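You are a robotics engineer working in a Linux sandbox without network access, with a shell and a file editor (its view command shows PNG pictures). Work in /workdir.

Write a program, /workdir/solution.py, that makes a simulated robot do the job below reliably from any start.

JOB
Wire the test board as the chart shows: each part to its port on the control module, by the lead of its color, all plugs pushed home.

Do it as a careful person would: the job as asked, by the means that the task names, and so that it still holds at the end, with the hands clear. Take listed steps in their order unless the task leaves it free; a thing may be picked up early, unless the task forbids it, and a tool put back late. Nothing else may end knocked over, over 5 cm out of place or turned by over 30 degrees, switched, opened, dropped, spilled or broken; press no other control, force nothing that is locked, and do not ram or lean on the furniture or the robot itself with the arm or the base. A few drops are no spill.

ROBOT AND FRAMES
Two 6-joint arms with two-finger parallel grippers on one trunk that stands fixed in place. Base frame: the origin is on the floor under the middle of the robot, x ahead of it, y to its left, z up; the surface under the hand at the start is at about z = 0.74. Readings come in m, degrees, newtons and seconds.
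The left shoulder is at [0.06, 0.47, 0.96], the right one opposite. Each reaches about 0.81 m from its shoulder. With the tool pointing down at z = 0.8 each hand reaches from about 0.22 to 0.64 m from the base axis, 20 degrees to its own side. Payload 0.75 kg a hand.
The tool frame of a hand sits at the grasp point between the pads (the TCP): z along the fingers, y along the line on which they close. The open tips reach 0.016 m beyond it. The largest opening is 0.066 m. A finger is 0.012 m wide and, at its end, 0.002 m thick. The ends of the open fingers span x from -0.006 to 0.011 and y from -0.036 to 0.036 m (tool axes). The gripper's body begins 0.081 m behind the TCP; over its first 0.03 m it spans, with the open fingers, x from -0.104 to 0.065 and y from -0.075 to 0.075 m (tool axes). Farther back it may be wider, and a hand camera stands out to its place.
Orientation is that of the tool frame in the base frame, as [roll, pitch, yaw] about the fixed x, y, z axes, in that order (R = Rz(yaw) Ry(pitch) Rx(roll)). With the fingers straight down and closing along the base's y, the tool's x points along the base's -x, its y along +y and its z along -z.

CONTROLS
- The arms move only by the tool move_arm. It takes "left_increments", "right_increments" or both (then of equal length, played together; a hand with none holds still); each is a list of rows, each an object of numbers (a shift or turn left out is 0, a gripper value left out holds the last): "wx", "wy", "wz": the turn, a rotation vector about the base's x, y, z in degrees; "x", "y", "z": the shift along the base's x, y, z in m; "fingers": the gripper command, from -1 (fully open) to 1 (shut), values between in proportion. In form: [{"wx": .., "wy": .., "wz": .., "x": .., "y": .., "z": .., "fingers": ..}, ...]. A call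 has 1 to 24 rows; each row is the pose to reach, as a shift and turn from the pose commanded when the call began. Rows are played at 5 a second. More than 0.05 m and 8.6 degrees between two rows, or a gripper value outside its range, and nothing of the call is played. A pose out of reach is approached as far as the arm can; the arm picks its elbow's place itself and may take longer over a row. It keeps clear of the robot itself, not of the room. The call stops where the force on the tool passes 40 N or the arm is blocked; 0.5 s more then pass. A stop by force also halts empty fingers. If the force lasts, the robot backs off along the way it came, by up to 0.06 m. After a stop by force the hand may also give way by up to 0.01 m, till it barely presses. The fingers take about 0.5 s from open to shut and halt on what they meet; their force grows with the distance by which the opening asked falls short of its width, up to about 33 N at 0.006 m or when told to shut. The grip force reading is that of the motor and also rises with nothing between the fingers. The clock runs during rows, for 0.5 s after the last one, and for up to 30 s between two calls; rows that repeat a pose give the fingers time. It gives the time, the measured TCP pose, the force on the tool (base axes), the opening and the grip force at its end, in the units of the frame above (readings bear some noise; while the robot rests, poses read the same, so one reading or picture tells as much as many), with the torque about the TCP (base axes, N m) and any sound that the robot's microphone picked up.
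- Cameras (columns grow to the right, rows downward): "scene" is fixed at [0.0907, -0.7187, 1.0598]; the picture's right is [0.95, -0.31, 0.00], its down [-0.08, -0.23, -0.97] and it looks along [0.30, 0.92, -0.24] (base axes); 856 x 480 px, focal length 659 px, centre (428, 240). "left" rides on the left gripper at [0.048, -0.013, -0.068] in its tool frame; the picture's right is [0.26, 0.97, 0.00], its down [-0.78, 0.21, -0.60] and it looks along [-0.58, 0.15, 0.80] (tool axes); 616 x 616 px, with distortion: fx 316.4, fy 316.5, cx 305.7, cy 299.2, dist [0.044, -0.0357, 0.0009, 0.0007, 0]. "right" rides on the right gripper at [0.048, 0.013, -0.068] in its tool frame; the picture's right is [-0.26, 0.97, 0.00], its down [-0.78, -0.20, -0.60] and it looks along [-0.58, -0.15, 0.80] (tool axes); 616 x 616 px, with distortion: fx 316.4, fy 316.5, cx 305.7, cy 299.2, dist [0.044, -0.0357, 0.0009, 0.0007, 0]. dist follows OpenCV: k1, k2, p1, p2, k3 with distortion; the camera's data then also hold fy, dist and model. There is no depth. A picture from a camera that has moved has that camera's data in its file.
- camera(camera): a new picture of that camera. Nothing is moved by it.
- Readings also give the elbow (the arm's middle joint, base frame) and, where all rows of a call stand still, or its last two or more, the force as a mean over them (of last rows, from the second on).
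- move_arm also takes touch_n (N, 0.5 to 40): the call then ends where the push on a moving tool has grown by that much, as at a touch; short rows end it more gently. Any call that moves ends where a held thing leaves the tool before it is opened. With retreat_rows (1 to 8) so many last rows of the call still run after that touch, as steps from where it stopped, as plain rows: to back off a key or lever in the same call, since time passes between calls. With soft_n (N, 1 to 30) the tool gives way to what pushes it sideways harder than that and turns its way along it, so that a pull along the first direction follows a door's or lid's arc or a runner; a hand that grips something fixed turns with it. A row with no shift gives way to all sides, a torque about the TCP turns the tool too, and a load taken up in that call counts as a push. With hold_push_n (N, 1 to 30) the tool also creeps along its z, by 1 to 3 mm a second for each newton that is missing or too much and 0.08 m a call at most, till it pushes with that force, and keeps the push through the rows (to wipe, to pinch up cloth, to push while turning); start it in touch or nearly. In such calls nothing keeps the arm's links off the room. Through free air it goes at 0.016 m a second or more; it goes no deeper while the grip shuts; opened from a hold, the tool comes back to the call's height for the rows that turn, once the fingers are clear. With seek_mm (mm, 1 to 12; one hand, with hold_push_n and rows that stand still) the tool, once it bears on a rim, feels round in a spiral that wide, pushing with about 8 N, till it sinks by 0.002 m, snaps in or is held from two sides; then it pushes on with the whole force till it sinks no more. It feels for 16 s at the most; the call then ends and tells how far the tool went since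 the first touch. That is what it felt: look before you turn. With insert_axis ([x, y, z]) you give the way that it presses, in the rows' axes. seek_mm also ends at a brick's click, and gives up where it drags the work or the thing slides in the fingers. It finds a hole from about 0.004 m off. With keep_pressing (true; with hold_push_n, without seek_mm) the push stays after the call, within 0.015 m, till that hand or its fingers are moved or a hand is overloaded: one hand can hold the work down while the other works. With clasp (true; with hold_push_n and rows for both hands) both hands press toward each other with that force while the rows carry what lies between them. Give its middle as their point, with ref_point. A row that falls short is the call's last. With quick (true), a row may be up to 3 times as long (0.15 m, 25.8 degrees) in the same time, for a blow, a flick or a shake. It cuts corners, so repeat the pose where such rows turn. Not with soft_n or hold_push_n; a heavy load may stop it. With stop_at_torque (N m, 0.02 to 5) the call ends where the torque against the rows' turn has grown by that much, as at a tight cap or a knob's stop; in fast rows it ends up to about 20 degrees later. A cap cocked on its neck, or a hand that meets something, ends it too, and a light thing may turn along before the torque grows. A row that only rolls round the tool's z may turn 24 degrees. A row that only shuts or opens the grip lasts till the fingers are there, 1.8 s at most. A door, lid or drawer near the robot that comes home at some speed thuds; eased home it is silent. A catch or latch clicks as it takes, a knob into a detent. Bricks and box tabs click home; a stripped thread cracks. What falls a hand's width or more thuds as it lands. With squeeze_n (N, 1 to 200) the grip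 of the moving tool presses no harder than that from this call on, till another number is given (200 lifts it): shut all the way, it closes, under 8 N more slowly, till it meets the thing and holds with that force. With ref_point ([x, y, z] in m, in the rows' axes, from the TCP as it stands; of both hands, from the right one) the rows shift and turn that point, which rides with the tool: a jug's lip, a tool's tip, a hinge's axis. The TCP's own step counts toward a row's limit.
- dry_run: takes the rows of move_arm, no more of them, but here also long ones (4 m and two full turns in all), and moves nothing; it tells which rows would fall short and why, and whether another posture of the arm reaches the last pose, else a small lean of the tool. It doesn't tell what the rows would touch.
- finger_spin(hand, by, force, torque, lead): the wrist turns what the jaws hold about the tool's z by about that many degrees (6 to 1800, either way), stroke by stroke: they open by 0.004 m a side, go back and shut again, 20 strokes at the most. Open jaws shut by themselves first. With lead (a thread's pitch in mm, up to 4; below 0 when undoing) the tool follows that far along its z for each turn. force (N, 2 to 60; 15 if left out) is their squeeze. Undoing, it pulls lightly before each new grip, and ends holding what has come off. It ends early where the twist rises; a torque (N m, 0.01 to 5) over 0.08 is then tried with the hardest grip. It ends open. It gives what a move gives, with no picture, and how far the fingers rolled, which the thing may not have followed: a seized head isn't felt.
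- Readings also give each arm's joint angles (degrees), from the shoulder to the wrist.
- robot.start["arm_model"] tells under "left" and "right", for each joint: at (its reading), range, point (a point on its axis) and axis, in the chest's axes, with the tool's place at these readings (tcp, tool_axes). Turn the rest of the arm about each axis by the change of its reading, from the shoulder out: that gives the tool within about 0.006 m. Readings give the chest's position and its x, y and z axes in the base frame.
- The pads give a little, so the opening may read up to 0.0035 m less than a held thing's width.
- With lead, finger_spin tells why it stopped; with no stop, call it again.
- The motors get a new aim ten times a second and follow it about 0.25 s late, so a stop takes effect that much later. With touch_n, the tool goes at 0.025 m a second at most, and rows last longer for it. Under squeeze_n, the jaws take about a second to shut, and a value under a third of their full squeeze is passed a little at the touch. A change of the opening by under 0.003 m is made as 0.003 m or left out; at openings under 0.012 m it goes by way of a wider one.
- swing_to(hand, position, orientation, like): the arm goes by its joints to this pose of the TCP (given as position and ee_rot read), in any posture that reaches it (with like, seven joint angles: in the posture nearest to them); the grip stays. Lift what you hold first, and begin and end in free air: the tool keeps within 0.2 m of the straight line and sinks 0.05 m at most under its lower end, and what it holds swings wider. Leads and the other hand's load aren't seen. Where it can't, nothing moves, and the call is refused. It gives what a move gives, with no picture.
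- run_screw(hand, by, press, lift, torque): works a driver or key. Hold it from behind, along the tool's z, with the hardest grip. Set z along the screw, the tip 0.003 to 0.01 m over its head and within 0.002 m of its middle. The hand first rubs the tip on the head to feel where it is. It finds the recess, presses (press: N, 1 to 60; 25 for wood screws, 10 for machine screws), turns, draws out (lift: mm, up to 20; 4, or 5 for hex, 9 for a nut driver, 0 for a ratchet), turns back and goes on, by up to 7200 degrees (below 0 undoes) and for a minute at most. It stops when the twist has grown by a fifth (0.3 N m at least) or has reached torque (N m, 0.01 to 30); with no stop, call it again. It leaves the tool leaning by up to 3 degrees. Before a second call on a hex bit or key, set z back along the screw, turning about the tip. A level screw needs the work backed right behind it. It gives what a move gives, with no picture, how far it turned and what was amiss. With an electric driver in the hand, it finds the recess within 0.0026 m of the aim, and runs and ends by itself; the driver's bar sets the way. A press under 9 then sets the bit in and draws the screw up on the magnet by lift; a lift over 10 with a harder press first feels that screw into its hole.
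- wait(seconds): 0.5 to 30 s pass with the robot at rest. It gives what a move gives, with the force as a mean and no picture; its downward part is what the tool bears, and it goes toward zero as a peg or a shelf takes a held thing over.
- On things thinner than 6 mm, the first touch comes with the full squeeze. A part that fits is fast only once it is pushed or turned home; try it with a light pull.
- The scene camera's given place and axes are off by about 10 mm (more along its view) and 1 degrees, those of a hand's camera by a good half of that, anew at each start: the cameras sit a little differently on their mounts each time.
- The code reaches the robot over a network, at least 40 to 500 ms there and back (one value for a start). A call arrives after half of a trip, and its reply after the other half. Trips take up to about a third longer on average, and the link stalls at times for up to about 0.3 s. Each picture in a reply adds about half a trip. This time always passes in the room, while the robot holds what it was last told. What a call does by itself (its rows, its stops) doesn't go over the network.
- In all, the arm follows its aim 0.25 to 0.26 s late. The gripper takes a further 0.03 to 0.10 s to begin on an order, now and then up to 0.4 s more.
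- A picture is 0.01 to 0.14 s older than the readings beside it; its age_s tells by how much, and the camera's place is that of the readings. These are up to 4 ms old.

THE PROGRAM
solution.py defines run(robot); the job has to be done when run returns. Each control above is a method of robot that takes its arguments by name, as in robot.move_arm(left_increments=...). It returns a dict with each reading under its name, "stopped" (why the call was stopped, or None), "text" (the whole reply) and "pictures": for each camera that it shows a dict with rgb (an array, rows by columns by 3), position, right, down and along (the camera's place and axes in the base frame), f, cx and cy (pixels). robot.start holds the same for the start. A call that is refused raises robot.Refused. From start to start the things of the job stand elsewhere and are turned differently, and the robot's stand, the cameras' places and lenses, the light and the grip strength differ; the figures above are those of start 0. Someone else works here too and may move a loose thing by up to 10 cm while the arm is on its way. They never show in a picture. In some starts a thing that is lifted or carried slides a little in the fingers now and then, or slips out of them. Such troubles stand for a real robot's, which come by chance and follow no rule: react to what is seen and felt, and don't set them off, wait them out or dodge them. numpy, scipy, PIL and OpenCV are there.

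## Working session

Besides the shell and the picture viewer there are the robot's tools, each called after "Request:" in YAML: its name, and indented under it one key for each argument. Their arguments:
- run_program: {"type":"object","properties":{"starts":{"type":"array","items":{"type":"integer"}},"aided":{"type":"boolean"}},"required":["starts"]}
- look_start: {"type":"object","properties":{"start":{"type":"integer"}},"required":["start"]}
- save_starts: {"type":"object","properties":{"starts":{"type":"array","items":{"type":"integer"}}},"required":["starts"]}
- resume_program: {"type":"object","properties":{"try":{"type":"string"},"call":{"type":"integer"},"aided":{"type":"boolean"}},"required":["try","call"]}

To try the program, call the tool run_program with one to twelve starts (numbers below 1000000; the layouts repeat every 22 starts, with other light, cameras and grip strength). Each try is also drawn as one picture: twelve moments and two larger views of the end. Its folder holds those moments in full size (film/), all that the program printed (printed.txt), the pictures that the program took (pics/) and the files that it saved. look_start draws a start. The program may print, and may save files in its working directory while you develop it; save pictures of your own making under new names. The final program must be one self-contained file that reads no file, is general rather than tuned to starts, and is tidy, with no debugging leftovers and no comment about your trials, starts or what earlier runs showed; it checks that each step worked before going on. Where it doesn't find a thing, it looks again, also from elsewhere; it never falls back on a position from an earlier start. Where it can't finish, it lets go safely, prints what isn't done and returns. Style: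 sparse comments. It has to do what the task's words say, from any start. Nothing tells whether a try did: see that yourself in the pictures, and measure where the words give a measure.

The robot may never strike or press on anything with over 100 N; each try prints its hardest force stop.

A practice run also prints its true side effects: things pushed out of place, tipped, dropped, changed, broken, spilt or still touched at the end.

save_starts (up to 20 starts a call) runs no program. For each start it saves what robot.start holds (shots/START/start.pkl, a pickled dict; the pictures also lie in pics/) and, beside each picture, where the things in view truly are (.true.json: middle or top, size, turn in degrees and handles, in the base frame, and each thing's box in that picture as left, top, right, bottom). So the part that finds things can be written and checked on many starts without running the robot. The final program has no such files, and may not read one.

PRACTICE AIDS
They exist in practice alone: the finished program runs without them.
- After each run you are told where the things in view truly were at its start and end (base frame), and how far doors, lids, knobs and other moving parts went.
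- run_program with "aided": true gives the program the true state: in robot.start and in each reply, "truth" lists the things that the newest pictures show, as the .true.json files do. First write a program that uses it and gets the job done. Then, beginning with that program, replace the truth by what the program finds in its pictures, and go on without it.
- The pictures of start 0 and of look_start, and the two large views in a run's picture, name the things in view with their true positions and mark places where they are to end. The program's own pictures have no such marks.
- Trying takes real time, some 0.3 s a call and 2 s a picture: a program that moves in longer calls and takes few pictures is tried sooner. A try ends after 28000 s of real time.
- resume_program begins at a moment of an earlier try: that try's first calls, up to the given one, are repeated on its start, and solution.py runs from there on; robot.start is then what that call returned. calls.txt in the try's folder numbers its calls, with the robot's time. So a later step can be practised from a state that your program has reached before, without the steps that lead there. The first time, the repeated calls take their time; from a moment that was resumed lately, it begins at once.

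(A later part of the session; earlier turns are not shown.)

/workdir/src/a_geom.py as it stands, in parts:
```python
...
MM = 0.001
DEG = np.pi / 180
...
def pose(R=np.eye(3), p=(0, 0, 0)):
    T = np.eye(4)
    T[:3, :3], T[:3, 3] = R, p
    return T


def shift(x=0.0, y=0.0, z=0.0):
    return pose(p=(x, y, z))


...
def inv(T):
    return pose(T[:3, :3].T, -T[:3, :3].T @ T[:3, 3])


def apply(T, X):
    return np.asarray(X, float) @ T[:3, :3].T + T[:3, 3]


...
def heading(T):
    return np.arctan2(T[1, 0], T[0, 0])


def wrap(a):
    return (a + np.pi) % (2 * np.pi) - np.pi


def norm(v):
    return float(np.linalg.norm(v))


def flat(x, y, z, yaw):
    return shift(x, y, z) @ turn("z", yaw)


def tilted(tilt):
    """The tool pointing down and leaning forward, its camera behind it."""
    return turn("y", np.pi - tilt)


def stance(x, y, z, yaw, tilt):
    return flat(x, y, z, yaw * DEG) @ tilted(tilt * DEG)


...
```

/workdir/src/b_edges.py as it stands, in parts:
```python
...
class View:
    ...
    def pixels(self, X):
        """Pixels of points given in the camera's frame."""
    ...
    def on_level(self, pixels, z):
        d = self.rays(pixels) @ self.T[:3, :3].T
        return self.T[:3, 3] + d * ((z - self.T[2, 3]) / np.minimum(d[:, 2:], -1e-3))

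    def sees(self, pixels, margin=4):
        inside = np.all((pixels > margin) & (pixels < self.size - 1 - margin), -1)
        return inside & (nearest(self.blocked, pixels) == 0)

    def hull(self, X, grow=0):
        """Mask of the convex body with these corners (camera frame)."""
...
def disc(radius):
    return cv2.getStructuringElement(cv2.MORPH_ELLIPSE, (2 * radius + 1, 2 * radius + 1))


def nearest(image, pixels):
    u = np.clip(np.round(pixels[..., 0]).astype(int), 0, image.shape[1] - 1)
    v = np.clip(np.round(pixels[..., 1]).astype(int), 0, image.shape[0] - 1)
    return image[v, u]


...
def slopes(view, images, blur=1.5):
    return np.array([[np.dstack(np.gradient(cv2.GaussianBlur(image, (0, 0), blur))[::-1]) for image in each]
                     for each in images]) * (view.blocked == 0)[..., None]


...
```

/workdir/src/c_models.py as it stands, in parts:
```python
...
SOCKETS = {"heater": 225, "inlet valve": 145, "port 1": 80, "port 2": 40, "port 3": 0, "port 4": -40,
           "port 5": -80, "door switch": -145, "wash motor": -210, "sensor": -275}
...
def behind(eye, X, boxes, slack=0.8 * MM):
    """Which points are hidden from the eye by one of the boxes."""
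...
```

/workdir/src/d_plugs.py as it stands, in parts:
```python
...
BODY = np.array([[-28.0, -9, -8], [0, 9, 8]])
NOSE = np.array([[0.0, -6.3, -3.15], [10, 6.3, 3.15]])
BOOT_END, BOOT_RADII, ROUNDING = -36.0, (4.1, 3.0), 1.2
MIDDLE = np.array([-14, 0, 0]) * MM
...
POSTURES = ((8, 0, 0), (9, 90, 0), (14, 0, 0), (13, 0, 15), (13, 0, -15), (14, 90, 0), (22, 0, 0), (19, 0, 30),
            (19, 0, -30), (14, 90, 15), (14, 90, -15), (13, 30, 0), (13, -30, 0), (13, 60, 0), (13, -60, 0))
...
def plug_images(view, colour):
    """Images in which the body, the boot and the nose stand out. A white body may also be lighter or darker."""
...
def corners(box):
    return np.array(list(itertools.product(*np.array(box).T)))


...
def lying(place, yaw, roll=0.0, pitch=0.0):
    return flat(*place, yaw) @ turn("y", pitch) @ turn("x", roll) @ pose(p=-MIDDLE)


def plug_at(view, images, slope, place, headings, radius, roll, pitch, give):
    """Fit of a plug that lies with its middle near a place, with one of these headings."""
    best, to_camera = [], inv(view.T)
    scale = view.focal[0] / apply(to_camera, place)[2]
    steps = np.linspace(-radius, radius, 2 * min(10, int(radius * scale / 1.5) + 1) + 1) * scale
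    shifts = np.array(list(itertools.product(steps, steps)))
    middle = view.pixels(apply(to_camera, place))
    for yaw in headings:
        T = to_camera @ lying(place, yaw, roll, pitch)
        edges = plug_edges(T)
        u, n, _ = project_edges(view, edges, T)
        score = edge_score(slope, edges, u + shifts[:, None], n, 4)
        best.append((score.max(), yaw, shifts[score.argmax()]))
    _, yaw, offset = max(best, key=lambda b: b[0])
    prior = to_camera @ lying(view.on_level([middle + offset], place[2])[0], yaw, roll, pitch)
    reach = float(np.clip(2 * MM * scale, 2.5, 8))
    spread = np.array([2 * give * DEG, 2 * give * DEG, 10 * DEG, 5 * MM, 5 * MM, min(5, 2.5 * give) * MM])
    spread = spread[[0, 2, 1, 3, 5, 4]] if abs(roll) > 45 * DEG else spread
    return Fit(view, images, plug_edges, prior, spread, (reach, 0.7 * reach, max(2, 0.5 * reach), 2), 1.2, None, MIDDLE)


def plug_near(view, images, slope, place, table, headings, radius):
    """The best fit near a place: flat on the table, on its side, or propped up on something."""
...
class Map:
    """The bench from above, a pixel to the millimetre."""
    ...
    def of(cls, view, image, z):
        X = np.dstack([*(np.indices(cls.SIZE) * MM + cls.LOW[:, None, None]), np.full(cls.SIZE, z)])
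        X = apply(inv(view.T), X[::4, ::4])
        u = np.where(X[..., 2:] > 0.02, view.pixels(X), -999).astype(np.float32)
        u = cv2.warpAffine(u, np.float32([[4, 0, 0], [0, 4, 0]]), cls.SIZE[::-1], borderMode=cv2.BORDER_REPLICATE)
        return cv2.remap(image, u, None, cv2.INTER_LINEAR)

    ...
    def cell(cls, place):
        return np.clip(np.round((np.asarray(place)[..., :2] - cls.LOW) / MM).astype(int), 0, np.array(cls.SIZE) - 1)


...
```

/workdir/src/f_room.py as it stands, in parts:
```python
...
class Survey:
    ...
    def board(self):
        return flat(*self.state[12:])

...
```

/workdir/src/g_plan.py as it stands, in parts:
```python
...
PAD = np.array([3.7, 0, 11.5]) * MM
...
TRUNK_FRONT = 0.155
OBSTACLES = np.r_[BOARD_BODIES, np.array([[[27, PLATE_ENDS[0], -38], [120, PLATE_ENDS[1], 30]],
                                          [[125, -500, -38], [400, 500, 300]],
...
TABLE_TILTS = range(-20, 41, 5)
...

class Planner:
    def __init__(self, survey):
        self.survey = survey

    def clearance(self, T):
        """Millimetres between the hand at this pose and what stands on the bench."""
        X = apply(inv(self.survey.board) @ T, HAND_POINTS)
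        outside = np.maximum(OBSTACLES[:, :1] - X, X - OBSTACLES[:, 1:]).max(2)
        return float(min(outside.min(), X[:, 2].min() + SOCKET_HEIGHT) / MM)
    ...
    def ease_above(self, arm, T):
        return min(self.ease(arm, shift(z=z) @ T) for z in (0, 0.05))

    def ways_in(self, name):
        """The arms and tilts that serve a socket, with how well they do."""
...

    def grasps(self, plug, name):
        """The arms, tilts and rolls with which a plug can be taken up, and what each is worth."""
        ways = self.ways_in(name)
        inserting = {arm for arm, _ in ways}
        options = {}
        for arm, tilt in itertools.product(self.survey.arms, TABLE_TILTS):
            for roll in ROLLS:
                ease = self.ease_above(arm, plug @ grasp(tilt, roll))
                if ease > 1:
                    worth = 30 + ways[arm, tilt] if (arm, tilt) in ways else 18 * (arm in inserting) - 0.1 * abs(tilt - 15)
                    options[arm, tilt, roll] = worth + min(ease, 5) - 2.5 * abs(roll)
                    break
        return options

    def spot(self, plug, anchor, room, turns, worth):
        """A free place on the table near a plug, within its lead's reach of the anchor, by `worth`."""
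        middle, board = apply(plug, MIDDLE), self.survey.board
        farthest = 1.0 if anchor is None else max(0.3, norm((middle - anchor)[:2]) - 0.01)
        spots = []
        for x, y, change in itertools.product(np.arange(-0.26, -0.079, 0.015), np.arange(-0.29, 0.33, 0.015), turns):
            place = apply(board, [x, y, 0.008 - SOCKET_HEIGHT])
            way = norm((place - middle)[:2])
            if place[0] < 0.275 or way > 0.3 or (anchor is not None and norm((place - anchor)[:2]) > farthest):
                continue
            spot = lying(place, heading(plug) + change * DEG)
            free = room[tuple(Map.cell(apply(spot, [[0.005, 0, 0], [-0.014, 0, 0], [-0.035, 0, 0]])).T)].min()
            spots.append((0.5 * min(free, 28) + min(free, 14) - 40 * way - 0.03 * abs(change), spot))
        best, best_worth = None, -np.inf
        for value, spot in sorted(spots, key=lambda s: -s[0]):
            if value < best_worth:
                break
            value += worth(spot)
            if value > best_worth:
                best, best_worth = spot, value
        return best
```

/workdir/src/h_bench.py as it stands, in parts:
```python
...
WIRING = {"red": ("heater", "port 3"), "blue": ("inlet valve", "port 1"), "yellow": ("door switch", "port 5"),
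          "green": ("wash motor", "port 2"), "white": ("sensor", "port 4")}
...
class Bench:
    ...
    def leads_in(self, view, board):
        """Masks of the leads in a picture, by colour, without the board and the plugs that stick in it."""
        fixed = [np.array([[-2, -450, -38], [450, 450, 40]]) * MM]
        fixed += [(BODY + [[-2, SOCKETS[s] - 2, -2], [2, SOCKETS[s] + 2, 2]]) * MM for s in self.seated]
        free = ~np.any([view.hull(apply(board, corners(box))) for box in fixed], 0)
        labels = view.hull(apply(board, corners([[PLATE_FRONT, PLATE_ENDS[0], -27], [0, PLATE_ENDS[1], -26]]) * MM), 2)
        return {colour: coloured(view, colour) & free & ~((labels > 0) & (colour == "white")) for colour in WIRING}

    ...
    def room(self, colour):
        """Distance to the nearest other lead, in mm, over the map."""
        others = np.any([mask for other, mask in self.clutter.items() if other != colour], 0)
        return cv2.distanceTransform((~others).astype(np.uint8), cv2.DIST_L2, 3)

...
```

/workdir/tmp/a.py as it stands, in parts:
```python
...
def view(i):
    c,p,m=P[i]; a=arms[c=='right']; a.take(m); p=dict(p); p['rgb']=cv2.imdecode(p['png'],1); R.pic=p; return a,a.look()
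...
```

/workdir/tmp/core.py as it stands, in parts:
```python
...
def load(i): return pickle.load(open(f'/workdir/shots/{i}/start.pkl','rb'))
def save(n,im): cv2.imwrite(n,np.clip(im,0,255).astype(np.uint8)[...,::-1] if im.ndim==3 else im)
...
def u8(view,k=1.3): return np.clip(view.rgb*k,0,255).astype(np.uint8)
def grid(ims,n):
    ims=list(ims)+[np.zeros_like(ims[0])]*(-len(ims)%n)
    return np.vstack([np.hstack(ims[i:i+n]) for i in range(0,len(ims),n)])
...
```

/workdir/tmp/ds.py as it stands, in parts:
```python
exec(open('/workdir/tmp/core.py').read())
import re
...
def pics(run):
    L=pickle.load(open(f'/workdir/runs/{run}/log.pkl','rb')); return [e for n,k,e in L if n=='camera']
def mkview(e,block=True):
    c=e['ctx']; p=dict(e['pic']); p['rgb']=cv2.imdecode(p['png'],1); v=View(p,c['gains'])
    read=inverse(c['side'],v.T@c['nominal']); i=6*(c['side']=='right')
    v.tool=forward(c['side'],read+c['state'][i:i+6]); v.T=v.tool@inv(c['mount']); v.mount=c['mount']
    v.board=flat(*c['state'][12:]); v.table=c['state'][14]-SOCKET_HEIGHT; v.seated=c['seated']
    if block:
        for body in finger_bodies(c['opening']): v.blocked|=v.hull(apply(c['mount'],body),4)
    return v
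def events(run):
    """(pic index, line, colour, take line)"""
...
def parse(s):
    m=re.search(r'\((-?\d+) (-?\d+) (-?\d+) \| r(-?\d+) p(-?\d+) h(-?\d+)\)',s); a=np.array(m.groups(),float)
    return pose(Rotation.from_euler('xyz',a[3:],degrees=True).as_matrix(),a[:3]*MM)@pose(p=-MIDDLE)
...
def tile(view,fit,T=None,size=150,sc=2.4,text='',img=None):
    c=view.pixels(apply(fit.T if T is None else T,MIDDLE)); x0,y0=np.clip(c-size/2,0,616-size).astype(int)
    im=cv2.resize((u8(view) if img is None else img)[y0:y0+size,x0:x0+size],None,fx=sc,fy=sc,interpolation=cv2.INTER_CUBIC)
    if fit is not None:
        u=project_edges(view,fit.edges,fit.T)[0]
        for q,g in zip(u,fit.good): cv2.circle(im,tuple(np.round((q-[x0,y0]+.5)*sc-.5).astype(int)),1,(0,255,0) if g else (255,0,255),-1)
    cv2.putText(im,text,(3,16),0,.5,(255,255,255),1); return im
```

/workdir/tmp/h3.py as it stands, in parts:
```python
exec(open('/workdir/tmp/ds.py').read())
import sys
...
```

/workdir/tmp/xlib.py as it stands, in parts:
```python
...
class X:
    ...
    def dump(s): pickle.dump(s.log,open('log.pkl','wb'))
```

View /workdir/tmp/v.png

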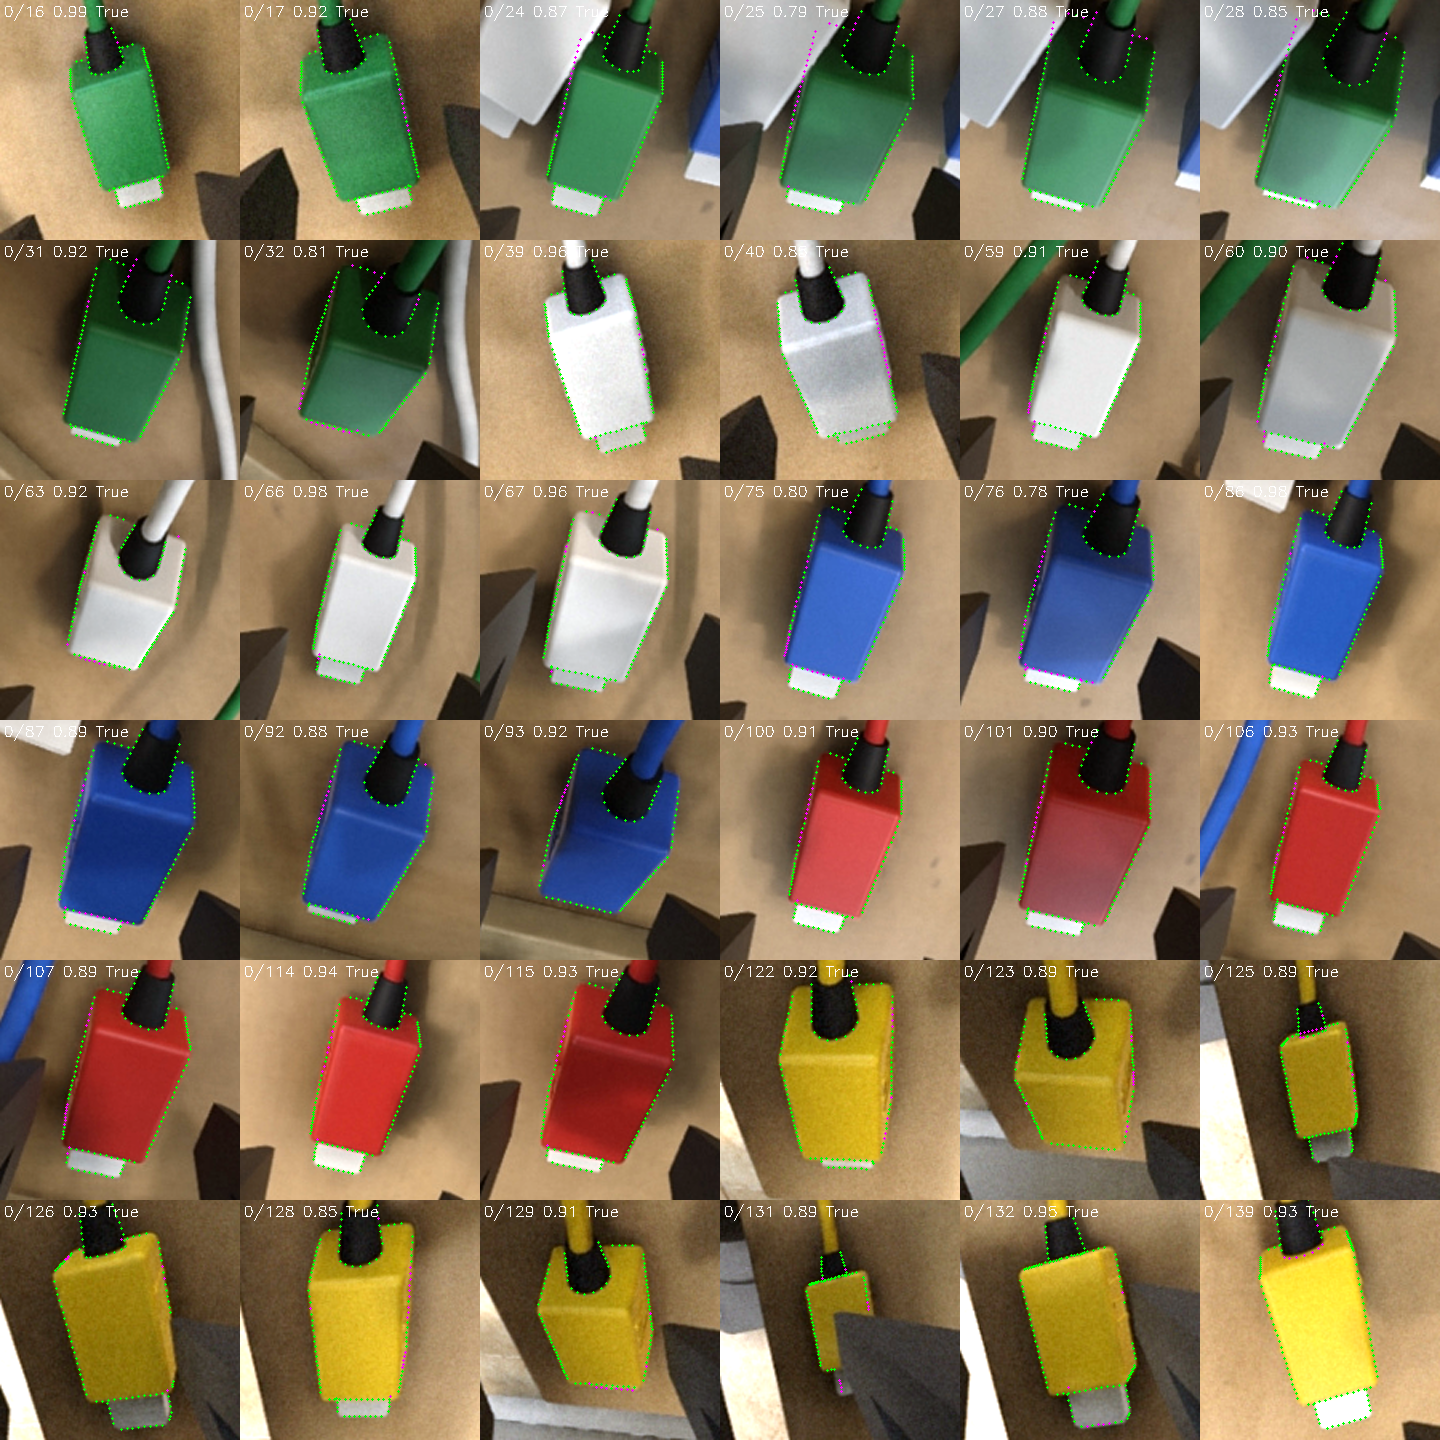

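```bash
cd /workdir
ls shots/0 shots/0/pics; python3 - <<'E'
import json,glob,numpy as np,pickle
out={}
for st in range(22):
    T={}
    for f in glob.glob(f'/workdir/shots/{st}/pics/*.true.json'):
        j=json.load(open(f)); j=j if isinstance(j,list) else j.get('things',j)
        for t in j: T[(t['name'],tuple(np.round(t['centre'],3)))]=t
    P={c:sorted([(k[1][0],k[1][1],t['yaw']) for k,t in T.items() if k[0]==c+' plug'],key=lambda p:-p[1]) for c in ('red','blue','yellow','green','white')}
    b=[k[1] for k in T if 'nut' in k[0]]; others={k[0] for k in T if 'plug' not in k[0] and 'lead' not in k[0]}
    out[st]=(P,b)
    print(st,b[:1],' '.join(c[0]+':'+','.join('%d/%d'%(p[0]*1e3,p[1]*1e3) for p in P[c]) for c in P))
pickle.dump(out,open('/workdir/tmp/layouts.pkl','wb'))
E
```

```text
shots/0:
pics
start.pkl

shots/0/pics:
000_left.json
000_left.png
000_left.true.json
000_right.json
000_right.png
000_right.true.json
000_scene.json
000_scene.png
000_scene.true.json
0 [(np.float64(0.51), np.float64(0.591), np.float64(0.864))] r:332/396,308/-15 b:373/237,330/-172 y:212/237,217/-175 g:386/319,428/-91 w:420/238,388/-168
1 [(np.float64(0.56), np.float64(0.591), np.float64(0.864))] r:291/253,302/-157 b:406/258,359/-151 y:344/412,290/5 g:413/345,454/-65 w:486/403,412/4
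2 [] r:346/324,272/-79 b:396/186,324/-219 y:232/220,267/-190 g:412/282,441/-129 w:280/321,338/-85
3 [(np.float64(0.51), np.float64(0.491), np.float64(0.864))] r:269/337,304/-73 b:343/247,370/-164 y:246/188,240/-224 g:358/184,392/-226 w:306/173,338/-237
4 [] r:267/225,251/-186 b:346/200,346/-212 y:227/325,235/-87 g:411/183,434/-228 w:266/300,334/-107
5 [] r:396/489,349/80 b:384/293,424/-116 y:223/306,212/-106 g:429/285,349/-113 w:313/342,277/-68
6 [(np.float64(0.56), np.float64(0.541), np.float64(0.864))] r:412/358,353/-50 b:427/266,427/-146 y:270/208,302/-202 g:472/225,475/-187 w:408/235,373/-175
7 [(np.float64(0.56), np.float64(0.641), np.float64(0.864))] r:292/267,353/-134 b:430/372,400/-39 y:370/431,305/24 g:466/283,454/-129 w:376/322,323/-75
8 [] r:412/364,396/-47 b:494/306,491/-106 y:262/274,292/-137 g:458/205,467/-207 w:370/226,352/-185
9 [(np.float64(0.51), np.float64(0.641), np.float64(0.864))] r:283/307,221/-101 b:388/272,361/-140 y:245/384,245/-28 g:437/383,416/-29 w:359/420,354/8
10 [] r:267/170,251/-241 b:308/252,394/-151 y:248/275,354/-116 g:411/145,429/-267 w:306/188,319/-220
11 [(np.float64(0.51), np.float64(0.591), np.float64(0.864))] r:316/407,294/-5 b:379/371,383/-41 y:234/252,261/-159 g:420/390,435/-22 w:339/264,312/-147
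12 [(np.float64(0.56), np.float64(0.591), np.float64(0.864))] r:332/267,334/-145 b:457/379,429/-32 y:315/401,314/-12 g:477/302,437/-108 w:389/312,387/-100
13 [(np.float64(0.51), np.float64(0.491), np.float64(0.864))] r:219/188,292/-218 b:324/225,373/-184 y:312/117,265/-288 g:433/139,379/-269 w:278/261,308/-150
14 [(np.float64(0.56), np.float64(0.641), np.float64(0.864))] r:421/485,320/102 b:361/325,409/-82 y:358/465,412/56 g:442/305,459/-107 w:312/386,371/-16
15 [] r:322/287,342/-124 b:360/186,427/-221 y:292/206,338/-199 g:424/212,477/-196 w:480/340,369/-56
16 [(np.float64(0.51), np.float64(0.641), np.float64(0.864))] r:320/444,301/34 b:378/284,323/-124 y:243/423,218/11 g:387/387,424/-23 w:339/315,253/-87
17 [(np.float64(0.56), np.float64(0.591), np.float64(0.864))] r:373/350,322/-59 b:439/245,461/-166 y:275/303,272/-109 g:459/378,484/-33 w:412/386,409/-26
18 [] r:348/318,349/-94 b:421/296,433/-116 y:405/355,397/-57 g:457/225,470/-187 w:389/214,381/-198
19 [] r:339/169,404/-238 b:423/331,436/-81 y:289/216,345/-192 g:487/236,476/-176 w:387/314,362/-97
20 [] r:317/307,320/-104 b:410/190,412/-222 y:303/250,298/-162 g:475/362,485/-50 w:361/181,335/-230
21 [(np.float64(0.51), np.float64(0.641), np.float64(0.864))] r:246/285,278/-125 b:399/492,368/81 y:312/439,263/39 g:333/336,425/-66 w:262/380,336/-23
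```

```bash
cd /workdir; cat > tmp/topv.py <<'E'
# topv.py run cols idx... : pictures mapped onto the table (x up, y left)
exec(open('/workdir/tmp/ds.py').read())
import sys
P=pics(sys.argv[1]); ims=[]
for i in map(int,sys.argv[3:]):
    v=mkview(P[i]); im=Map.of(v,u8(v,1.1),v.table+0.012).copy()
    for x in np.arange(-.35,.01,.05):
        for y in np.arange(-.3,.31,.05):
            c=Map.cell(apply(v.board,[x,y,0])); cv2.circle(im,(int(c[1]),int(c[0])),2 if abs(y)>.01 else 3,(255,0,255),-1)
    c=Map.cell(v.board[:3,3]); im=np.ascontiguousarray(im[max(0,c[0]-370):c[0]+30,max(0,c[1]-360):c[1]+360][::-1,::-1]); im=cv2.resize(im,(720,400))
    cv2.putText(im,str(i),(5,20),0,.7,(255,0,0),2); ims.append(im)
save('tmp/v.png',grid(ims,int(sys.argv[2])))
E
grep -h "look" runs/015_start8/trace.txt | wc -l; python3 tmp/topv.py 015_start8 2 33 41 57 74 129 133 141 189
```

```text
33
```

View /workdir/tmp/v.png

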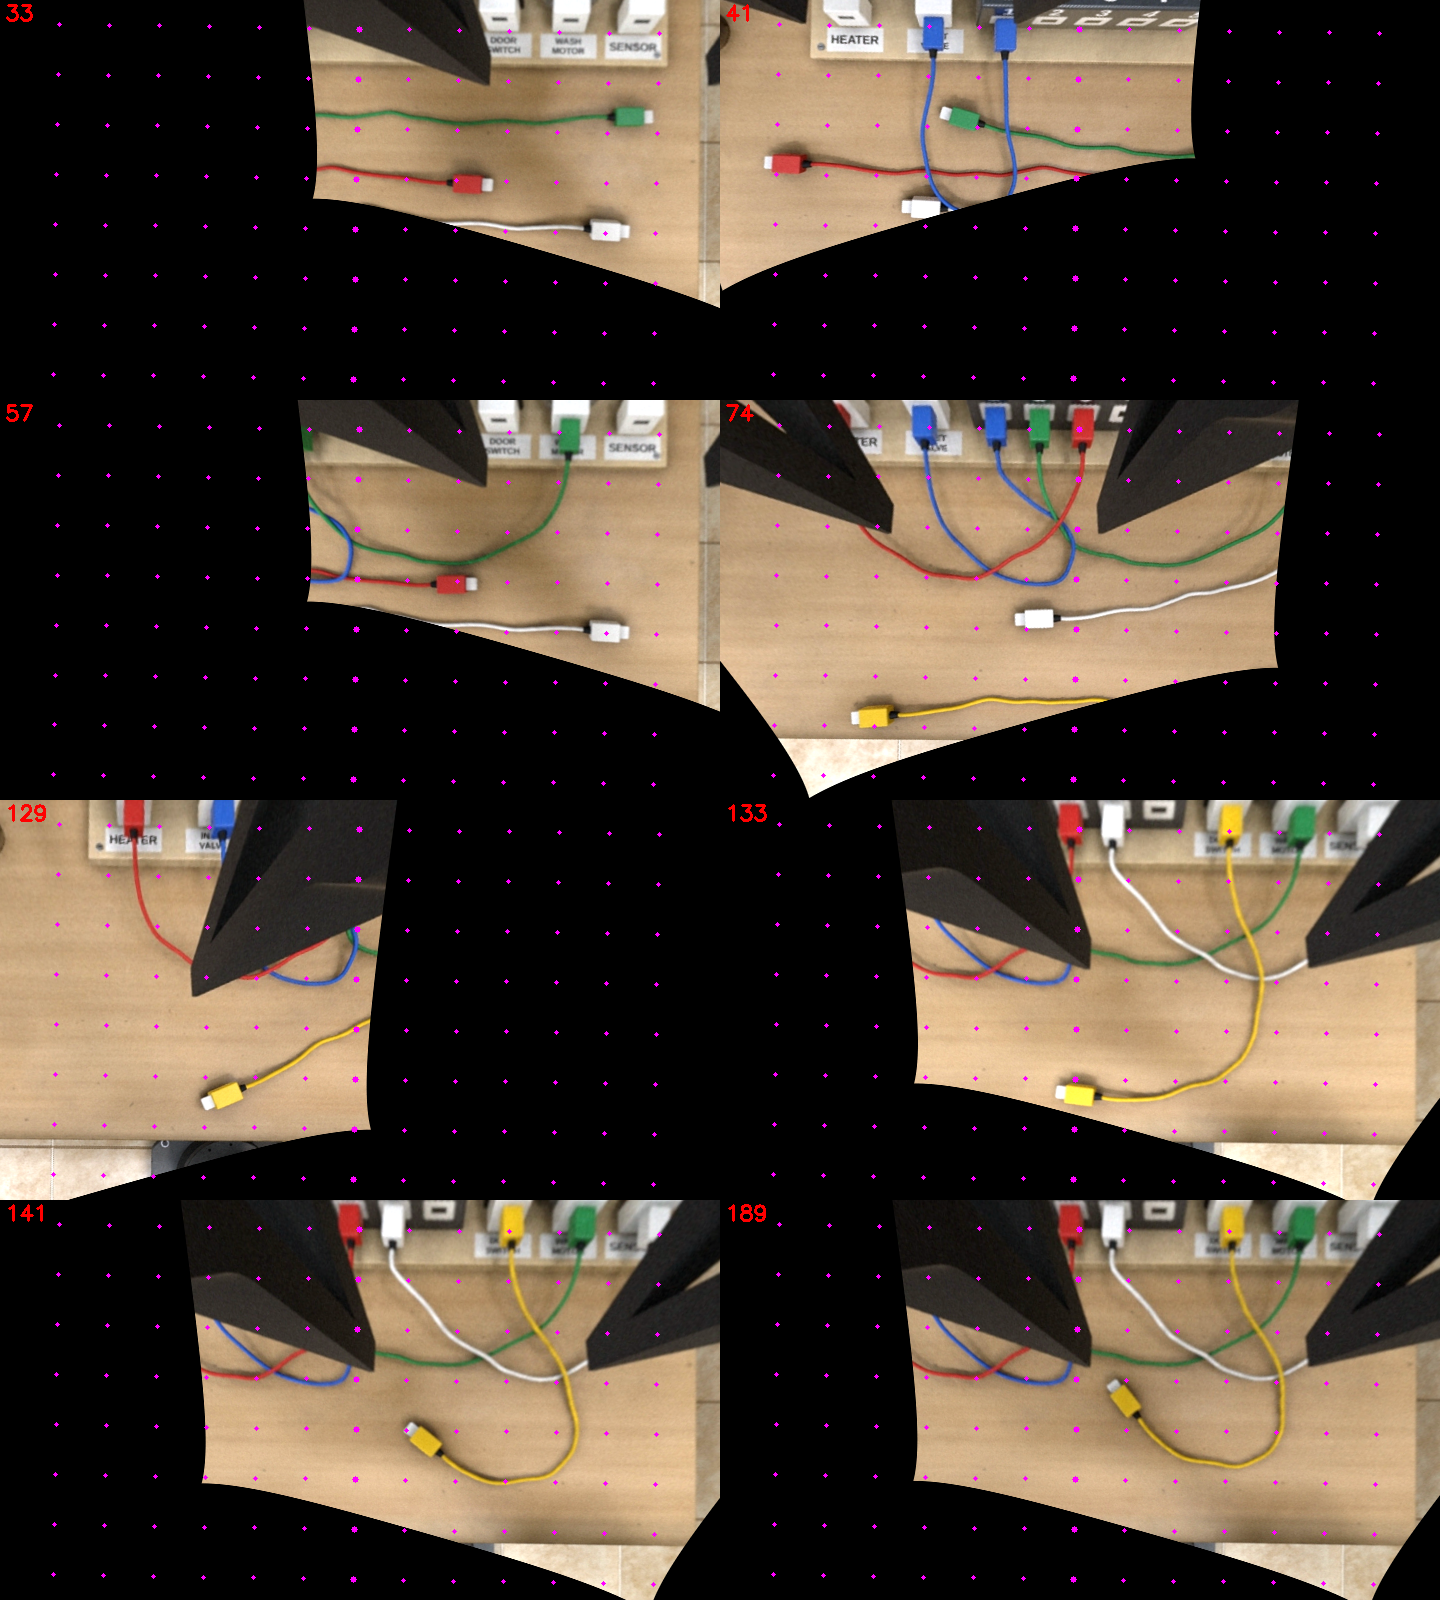

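```bash
cd /workdir; cat > tmp/ord.py <<'E'
exec(open('/workdir/tmp/core.py').read())
Lay=pickle.load(open('tmp/layouts.pkl','rb'))
B={0:(.5,.12),1:(.55,.12),2:(.5,.02),3:(.5,.02),4:(.5,.07),5:(.5,.17),6:(.55,.07),7:(.55,.17),8:(.55,.07),9:(.5,.17),10:(.5,.02),11:(.5,.12),12:(.55,.12),13:(.5,.02),14:(.55,.17),15:(.55,.07),16:(.5,.17),17:(.55,.12),18:(.55,.07),19:(.55,.07),20:(.55,.07),21:(.5,.17)}
def loop(c):
    a,b=(SOCKETS[s] for s in WIRING[c]); t=np.linspace(0,np.pi,40); narrow=abs(a-b)<100
    return np.c_[-36-(154 if narrow else 108)*np.sin(t),(a+b)/2+(a-b)/2*np.cos(t)*(1+(.45 if narrow else 0)*np.sin(t))]
LO={c:loop(c) for c in WIRING}
def ends(c,P):
    side=np.sign(SOCKETS[WIRING[c][0]]-SOCKETS[WIRING[c][1]]); A,Bp=(P[0],P[1]) if side>0 else (P[1],P[0])
    boot=np.array([-36,SOCKETS[WIRING[c][0]]]); d=(A-Bp)/norm(A-Bp); Q=Bp.copy()
    d=d+0.25*(boot-Bp)/norm(boot-Bp); d/=norm(d)
    for k in range(300):
        if norm(Q-boot)<345: break
        Q=Q+d
    return A,Bp,Q
for st in range(22):
    b=np.array(B[st])*1e3+[5,0]; P={c:[np.array(p[:2])*1e3-b for p in Lay[st][0][c]] for c in WIRING}; E={c:ends(c,P[c]) for c in WIRING}
    def pair(e,l):
        A,B0,Q=E[l]; dist=lambda X,L: np.linalg.norm(L-X,axis=1).min()
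        cover=sum(np.exp(-(dist(X,LO[e])/28)**2) for X in (A,Q))
        line=np.linspace(A,B0,60); cross=np.linalg.norm(line[:,None]-LO[e],axis=2).min()<6
        return cover,float(cross)
    M={(e,l):pair(e,l) for e in WIRING for l in WIRING if e!=l}
    def cost(o): return np.sum([M[o[i],o[j]] for i in range(5) for j in range(i+1,5)],0)
    near=sorted(WIRING,key=lambda c:-(P[c][0][0]+P[c][1][0]))
    inv_=lambda o: sum(near.index(o[i])>near.index(o[j]) for i in range(5) for j in range(i+1,5))
    best=min(itertools.permutations(WIRING),key=lambda o:cost(o)@[1,.15]+.1*inv_(o))
    print(st,''.join(c[0] for c in near),cost(near),''.join(c[0] for c in best),cost(best),[(e[0]+l[0],round(M[e,l][0],1)) for i,e in enumerate(best) for l in best[i+1:] if M[e,l][0]>.3].__str__().replace('np.float64',''))
E
python3 tmp/ord.py
```

```text
0 gwbry [1.11 2.  ] wgbry [1. 2.] [('wb', (0.7))]
1 wgbyr [0.51 1.  ] wgbyr [0.51 1.  ] []
2 gbrwy [0.62 1.  ] gbrwy [0.62 1.  ] [('gw', (0.5))]
3 gbwry [0.51 2.  ] gbwry [0.51 2.  ] [('gb', (0.5))]
4 gbwry [0.23 0.  ] gbwry [0.23 0.  ] []
5 bgrwy [1.1 2. ] brgwy [0.27 3.  ] []
6 gbwry [0.91 3.  ] gbwry [0.91 3.  ] [('gb', (0.6))]
7 gbwyr [0.52 2.  ] gbwyr [0.52 2.  ] []
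8 bgrwy [1.46 3.  ] brgwy [0.76 4.  ] [('bg', (0.6))]
9 gbwry [1.5 2. ] gbwry [1.5 2. ] [('gb', (0.5)), ('gw', (0.4)), ('bw', (0.4))]
10 gbwyr [2.76 1.  ] bygwr [0.66 3.  ] [('bg', (0.5))]
11 gbwry [1.1 2. ] bgwry [0.84 2.  ] [('bg', (0.7))]
12 gbwry [1.31 2.  ] bgwry [1.03 2.  ] [('bg', (0.7))]
13 gbwyr [1.42 1.  ] gybwr [0.72 2.  ] [('gb', (0.5))]
14 gbyrw [1.48 4.  ] ygrbw [0.47 3.  ] []
15 gwbry [1.49 1.  ] gbwry [1.16 1.  ] [('gb', (0.4)), ('bw', (0.6))]
16 gbrwy [0.21 2.  ] gbrwy [0.21 2.  ] []
17 gbwry [2.21 3.  ] wbgry [0.8 3. ] [('bg', (0.7))]
18 gbywr [2.07 4.  ] bygwr [1.39 5.  ] [('bg', (0.6)), ('yr', (0.4))]
19 gbwry [1.97 2.  ] rbgwy [0.97 4.  ] [('bg', (0.7))]
20 gbwry [0.41 2.  ] gbwry [0.41 2.  ] [('gb', (0.4))]
21 bgwyr [0.72 1.  ] bgwyr [0.72 1.  ] [('bg', (0.5))]
```

```bash
cd /workdir; cp -r src old/src_015; python3 - <<'E'
s=open('src/g_plan.py').read()
a=s.index('PAD = '); b=s.index('OBSTACLES = ')
s=s[:a]+'''PAD, FINGER_END = np.array([3.7, 0, 11.5]) * MM, np.array([4.8, 0, 16]) * MM
FINGER_TIPS = np.array([[x, y, 16] for x in (-0.3, 10) for y in (-17, 17)]) * MM
HAND_POINTS = np.array([[x, s * y, z] for s in (1, -1) for x, y, z in (
    (-8, 28, -8), (14, 28, -8), (-22, 45, -46), (22, 45, -46), (-28, 75, -81), (28, 75, -81),
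    (-104, 30, -81), (66, 34, -57))]) * MM
WRIST_POINTS = np.array([[x, s * y, z] for s in (1, -1) for x, y, z in (
    (-26, 108, -175), (26, 108, -175), (90, 0, -100), (0, 52, 0))]) * MM
TRUNK_FRONT = 0.155
'''+s[b:]
a=s.index('ROLLS = '); b=s.index('class Planner')
s=s[:a]+'''

def grasp(tilt, back=None, lift=0):
    """The tool in a plug's frame. A strongly tilted hand is for far sockets and grips farther back."""
    back = np.interp(tilt, (25, 40), (15.5, 18.5)) if back is None else back
    return shift(-back * MM, 0, (0.5 + lift) * MM) @ tilted(tilt * DEG) @ pose(p=-PAD)


def backed(T, distance):
    return T @ shift(z=-distance)


def needed_space(grip, opening):
    """Points (plug's frame) that must be free: between the open fingers, and over the plug ahead of them."""
    half = opening / MM / 2 + 2.5
    X = apply(grip, np.array([[x, y, 16 - up] for up in np.arange(0, 42, 2.5) for y in np.arange(-half, half + 1, half / 7)
                              for x in np.arange(-0.3 - 0.35 * up, 11 + 0.2 * up, 2.5)]) * MM) / MM
    ahead = np.mgrid[apply(grip, PAD)[0] / MM:11:2.5, -5:6:2.5, 10:40:2.5].reshape(3, -1).T
    X = np.r_[X, ahead]
    return X[(np.abs(X[:, 1]) > BODY[1, 1] + 1) | (X[:, 2] > BODY[1, 2] + 1)] * MM


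'''+s[b:]
s=s.replace('''        return min(self.ease(arm, shift(z=z) @ T) for z in (0, 0.05))
''','''        return min(self.ease(arm, T), self.ease(arm, backed(T, 0.05)))
''')
a=s.index('    def grasps'); b=s.index('    def spot')
s=s[:a]+'''    def grasps(self, plug, name):
        """The arms and tilts with which a plug can be taken up, and what each is worth."""
        ways = self.ways_in(name)
        inserting = {arm for arm, _ in ways}
        options = {}
        for arm, tilt in itertools.product(self.survey.arms, TABLE_TILTS):
            ease = self.ease_above(arm, plug @ grasp(tilt))
            if ease > 1:
                worth = 30 + ways[arm, tilt] if (arm, tilt) in ways else 18 * (arm in inserting) - 0.1 * abs(tilt - 20)
                options[arm, tilt] = worth + min(ease, 5)
        return options

    def lookout(self, arm, place):
        """The steepest pose from which the hand's camera has a place on the table in plain view."""
        for tilt, yaw in itertools.product((-10, 0, 10, 20, 30), (0, 20, -20)):
            T = backed(stance(*place, self.survey.table, yaw, tilt), 0.23)
            if self.ease(arm, T) > 2:
                return T, tilt
        return None, np.inf

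    def cable_grip(self, place, angle, pull):
        """The best arm and pose for taking a cable that runs at this angle, its slant in the jaws and the cost."""
        options = []
        for arm, flip, slant, tilt in itertools.product(self.survey.arms, (0, 180), range(-60, 61, 15), (0, -12, 12, -24)):
            yaw = wrap(angle + (flip + slant) * DEG)
            options.append(((slant / 20) ** 2 + abs(tilt) / 8 + abs(yaw), arm, slant,
                            flat(*place, yaw) @ tilted(tilt * DEG) @ pose(p=-FINGER_END)))
        for cost, arm, slant, T in sorted(options, key=lambda option: option[0]):
            if self.ease_above(arm, T) > 1 and self.ease_above(arm, pose(p=pull) @ T) > 1:
                return cost, arm, slant, T
        return np.inf, None, None, None

    def tug(self, plug, cable, anchor, room):
        """How to pull a cable, given as rows of length, x, y and angle, so that its plug comes to lie free."""
        def free(places, enough):
            return np.minimum(room[tuple(Map.cell(places).T)], enough)

        middle, to_board = apply(plug, MIDDLE), inv(self.survey.board)
        angles, lengths = (grid.ravel() for grid in np.meshgrid(np.arange(0, 360, 20) * DEG, (0.04, 0.06, 0.08, 0.11)))
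        pulls = np.c_[np.cos(angles), np.sin(angles), 0 * angles] * lengths[:, None]
        choices = []
        for length, x, y, angle in cable:
            place = np.array([x, y, self.survey.table])
            ends = place + pulls
            taut = np.minimum(1, norm(middle - place) / np.linalg.norm(middle - ends, axis=1, keepdims=True))
            trailing = ends + (middle - ends) * taut
            lands = trailing + np.exp(-(length / 0.06) ** 2) * (middle + pulls - trailing)
            x, y, _ = apply(to_board, lands).T
            astray = np.max([0.285 - lands[:, 0], 0.25 - ends[:, 0], x + 0.075, np.abs(y - 0.02) - 0.3, 0 * x], 0)
            if anchor is not None:
                reach = max(norm(place - anchor), 0.31 - length)
                astray += 3 * np.maximum(np.linalg.norm(ends - anchor, axis=1) - reach, 0)
            worth = (free(lands, 36) + 3 * free(place, 20) + np.min([free(place + s * pulls, 12) for s in (0.3, 0.6, 1)], 0)
                     - 800 * astray - 50 * lengths - 40 * length - 40 * np.maximum(-np.cos(angles - angle) - 0.2, 0))
            choices.append((worth.max(), place, angle, pulls[worth.argmax()]))
        best, best_worth = None, -np.inf
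        for worth, place, angle, pull in sorted(choices, key=lambda choice: -choice[0]):
            if worth < best_worth:
                break
            cost, arm, slant, T = self.cable_grip(place, angle, pull)
            if worth - cost > best_worth:
                best, best_worth = (arm, T, slant, angle, pull), worth - cost
        return best

'''+s[b:]
open('src/g_plan.py','w').write(s)

s=open('src/d_plugs.py').read()
s=s.replace('''def plug_at(''','''def is_outline(box):
    return box


def plug_at(''',0)
s+='''

class Sighting:
    """A loose plug in one picture, with the masks of the leads around it."""

    def __init__(self, view, fit, masks, colour):
        self.view, self.T, self.plug, self.own = view, fit.T, view.T @ fit.T, masks[colour]
        self.middle = apply(self.plug, MIDDLE)
        nose = view.hull(apply(fit.T, corners(NOSE) * MM), 4)
        whole = view.hull(apply(fit.T, np.r_[corners(BODY), corners([[-48, -5, -5], [-28, 5, 5]])] * MM), 4)
        self.others = [cv2.dilate(np.uint8(mask & ~((nose > 0) & (each == "white")) & ~((whole > 0) & (each == colour))), disc(1))
                       for each, mask in masks.items()]

    def shows(self, X):
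        """For points in the room: which leads show in their place, and which points can't be seen."""
        u = self.view.pixels(apply(inv(self.view.T), X))
        hidden = ~self.view.sees(u) | behind(inv(self.T)[:3, 3], apply(inv(self.plug), X), [BODY * MM], 0)
        return np.array([nearest(mask, u) > 0 for mask in self.others]), hidden

    def cable(self, table):
        """Rows of length, x, y and angle along the cable, from the boot on, where it is in sight."""
        plan = cv2.GaussianBlur(Map.of(self.view, np.float32(self.own), table + 0.005), (0, 0), 1)
        place, angle, rows = apply(self.plug, [BOOT_END * MM, 0, 0])[:2], heading(self.plug) + np.pi, []
        turns = np.arange(-24, 25, 3) * DEG
        for length in np.arange(1, 31) * 5 * MM:
            ways = np.c_[np.cos(angle + turns), np.sin(angle + turns)]
            score = np.mean([plan[tuple(Map.cell(place + s * MM * ways).T)] for s in range(4, 19, 2)], 0)
            best = (score - 0.3 * np.abs(turns)).argmax()
            place, angle = place + 5 * MM * ways[best], angle + turns[best]
            if length > 0.012 and score[best] > 0.4 and plan[tuple(Map.cell(place))] > 0.3:
                rows.append((length, *place, angle))
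        return rows


def crowding(sightings, X):
    """How many points near a plug lie in another lead, going by all the pictures of it."""
    middle = sightings[-1].middle
    shown, possible = False, True
    for each in sightings:
        same_height = each.view.on_level([each.view.pixels(apply(each.T, MIDDLE))], middle[2])[0]
        leads, hidden = each.shows(X + same_height - middle)
        shown, possible = shown | (leads & ~hidden), possible & (leads | hidden)
    return int((shown & possible).any(0).sum())
'''
open('src/d_plugs.py','w').write(s)
E
cat > tmp/h4.py <<'E'
exec(open('/workdir/tmp/ds.py').read())
import sys
ims=[]
class B: pass
def sight(e,col,plug,radius):
    v=mkview(e); b=B(); b.seated=v.seated; masks=Bench.leads_in(b,v,inv(v.T)@v.board); images=plug_images(v,col)
    f=plug_near(v,images,slopes(v,images),apply(plug,MIDDLE),v.table,heading(plug)+np.arange(-18,19,6)*DEG,radius)
    return Sighting(v,f,masks,col)
for run in sys.argv[1:]:
    P=pics(run); plug=None; first=False
    for i,l,take in events(run):
        if l.startswith('take'): plug=parse(l); li=i; first=True; tilt=int(take.split(')')[1].split()[1])
        if not l.startswith('refit') or not first: continue
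        first=False; col=take.split()[1]
        S=[sight(P[li],col,plug,.006),sight(P[i],col,plug,.012)]
        W=S[-1].plug; W=lying(apply(W,MIDDLE),heading(W),0,-np.arcsin(W[2,0]))
        c={(b,o,h):crowding(S,apply(W,needed_space(grasp(tilt,b,h),o))) for b in (None,10.5,21.5) for o in (.03,.0245) for h in (0,4.5,9)}
        k=min(c,key=c.get); c0=c[None,.03,0]
        if c0>0:
            print(run[4:],li,i,col,tilt,c0,k,c[k])
            ims+=[tile(S[0].view,None,S[0].T,size=110,sc=1.6,text=f'{run[9:]}/{i} {c0} {c[k]}'),tile(S[1].view,None,S[1].T,size=220,sc=.8)]
save('tmp/v.png',grid(ims[:64],8))
E
python3 tmp/h4.py 015_start0 015_start13 015_start8
```

```text
start0 23 24 green 20 21 (21.5, 0.0245, 0) 3
start0 26 27 green 40 302 (10.5, 0.0245, 9) 35
start0 30 31 green 40 130 (10.5, 0.0245, 9) 28
start0 58 59 white 20 7 (None, 0.0245, 0) 0
start0 85 86 blue 20 4 (None, 0.03, 4.5) 0
start0 142 143 yellow 40 3 (None, 0.03, 9) 0
start0 161 162 yellow 30 296 (21.5, 0.0245, 0) 124
start0 164 165 yellow 40 18 (10.5, 0.0245, 0) 0
start0 166 167 yellow 15 9 (None, 0.0245, 0) 0
start0 169 170 yellow 35 10 (10.5, 0.03, 0) 0
start0 172 173 yellow 40 25 (10.5, 0.0245, 0) 0
start0 174 175 yellow 30 36 (10.5, 0.0245, 0) 4
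start0 190 191 yellow 40 1 (None, 0.03, 4.5) 0
start0 206 207 yellow 0 90 (21.5, 0.03, 0) 55
start0 217 218 yellow -15 2 (21.5, 0.03, 0) 0
start0 241 242 yellow 5 27 (10.5, 0.0245, 0) 2
start13 39 40 blue 15 28 (None, 0.0245, 0) 0
start13 51 52 white 20 18 (10.5, 0.0245, 0) 0
start13 78 79 yellow 35 8 (None, 0.0245, 4.5) 0
start13 94 95 red 40 152 (10.5, 0.03, 4.5) 113
start13 100 101 red 30 54 (None, 0.0245, 0) 53
start13 104 105 red 35 322 (21.5, 0.03, 0) 288
start13 108 109 red 35 58 (10.5, 0.03, 9) 2
start13 110 111 red 0 237 (10.5, 0.03, 9) 108
start13 112 113 red 40 18 (10.5, 0.03, 9) 5
```

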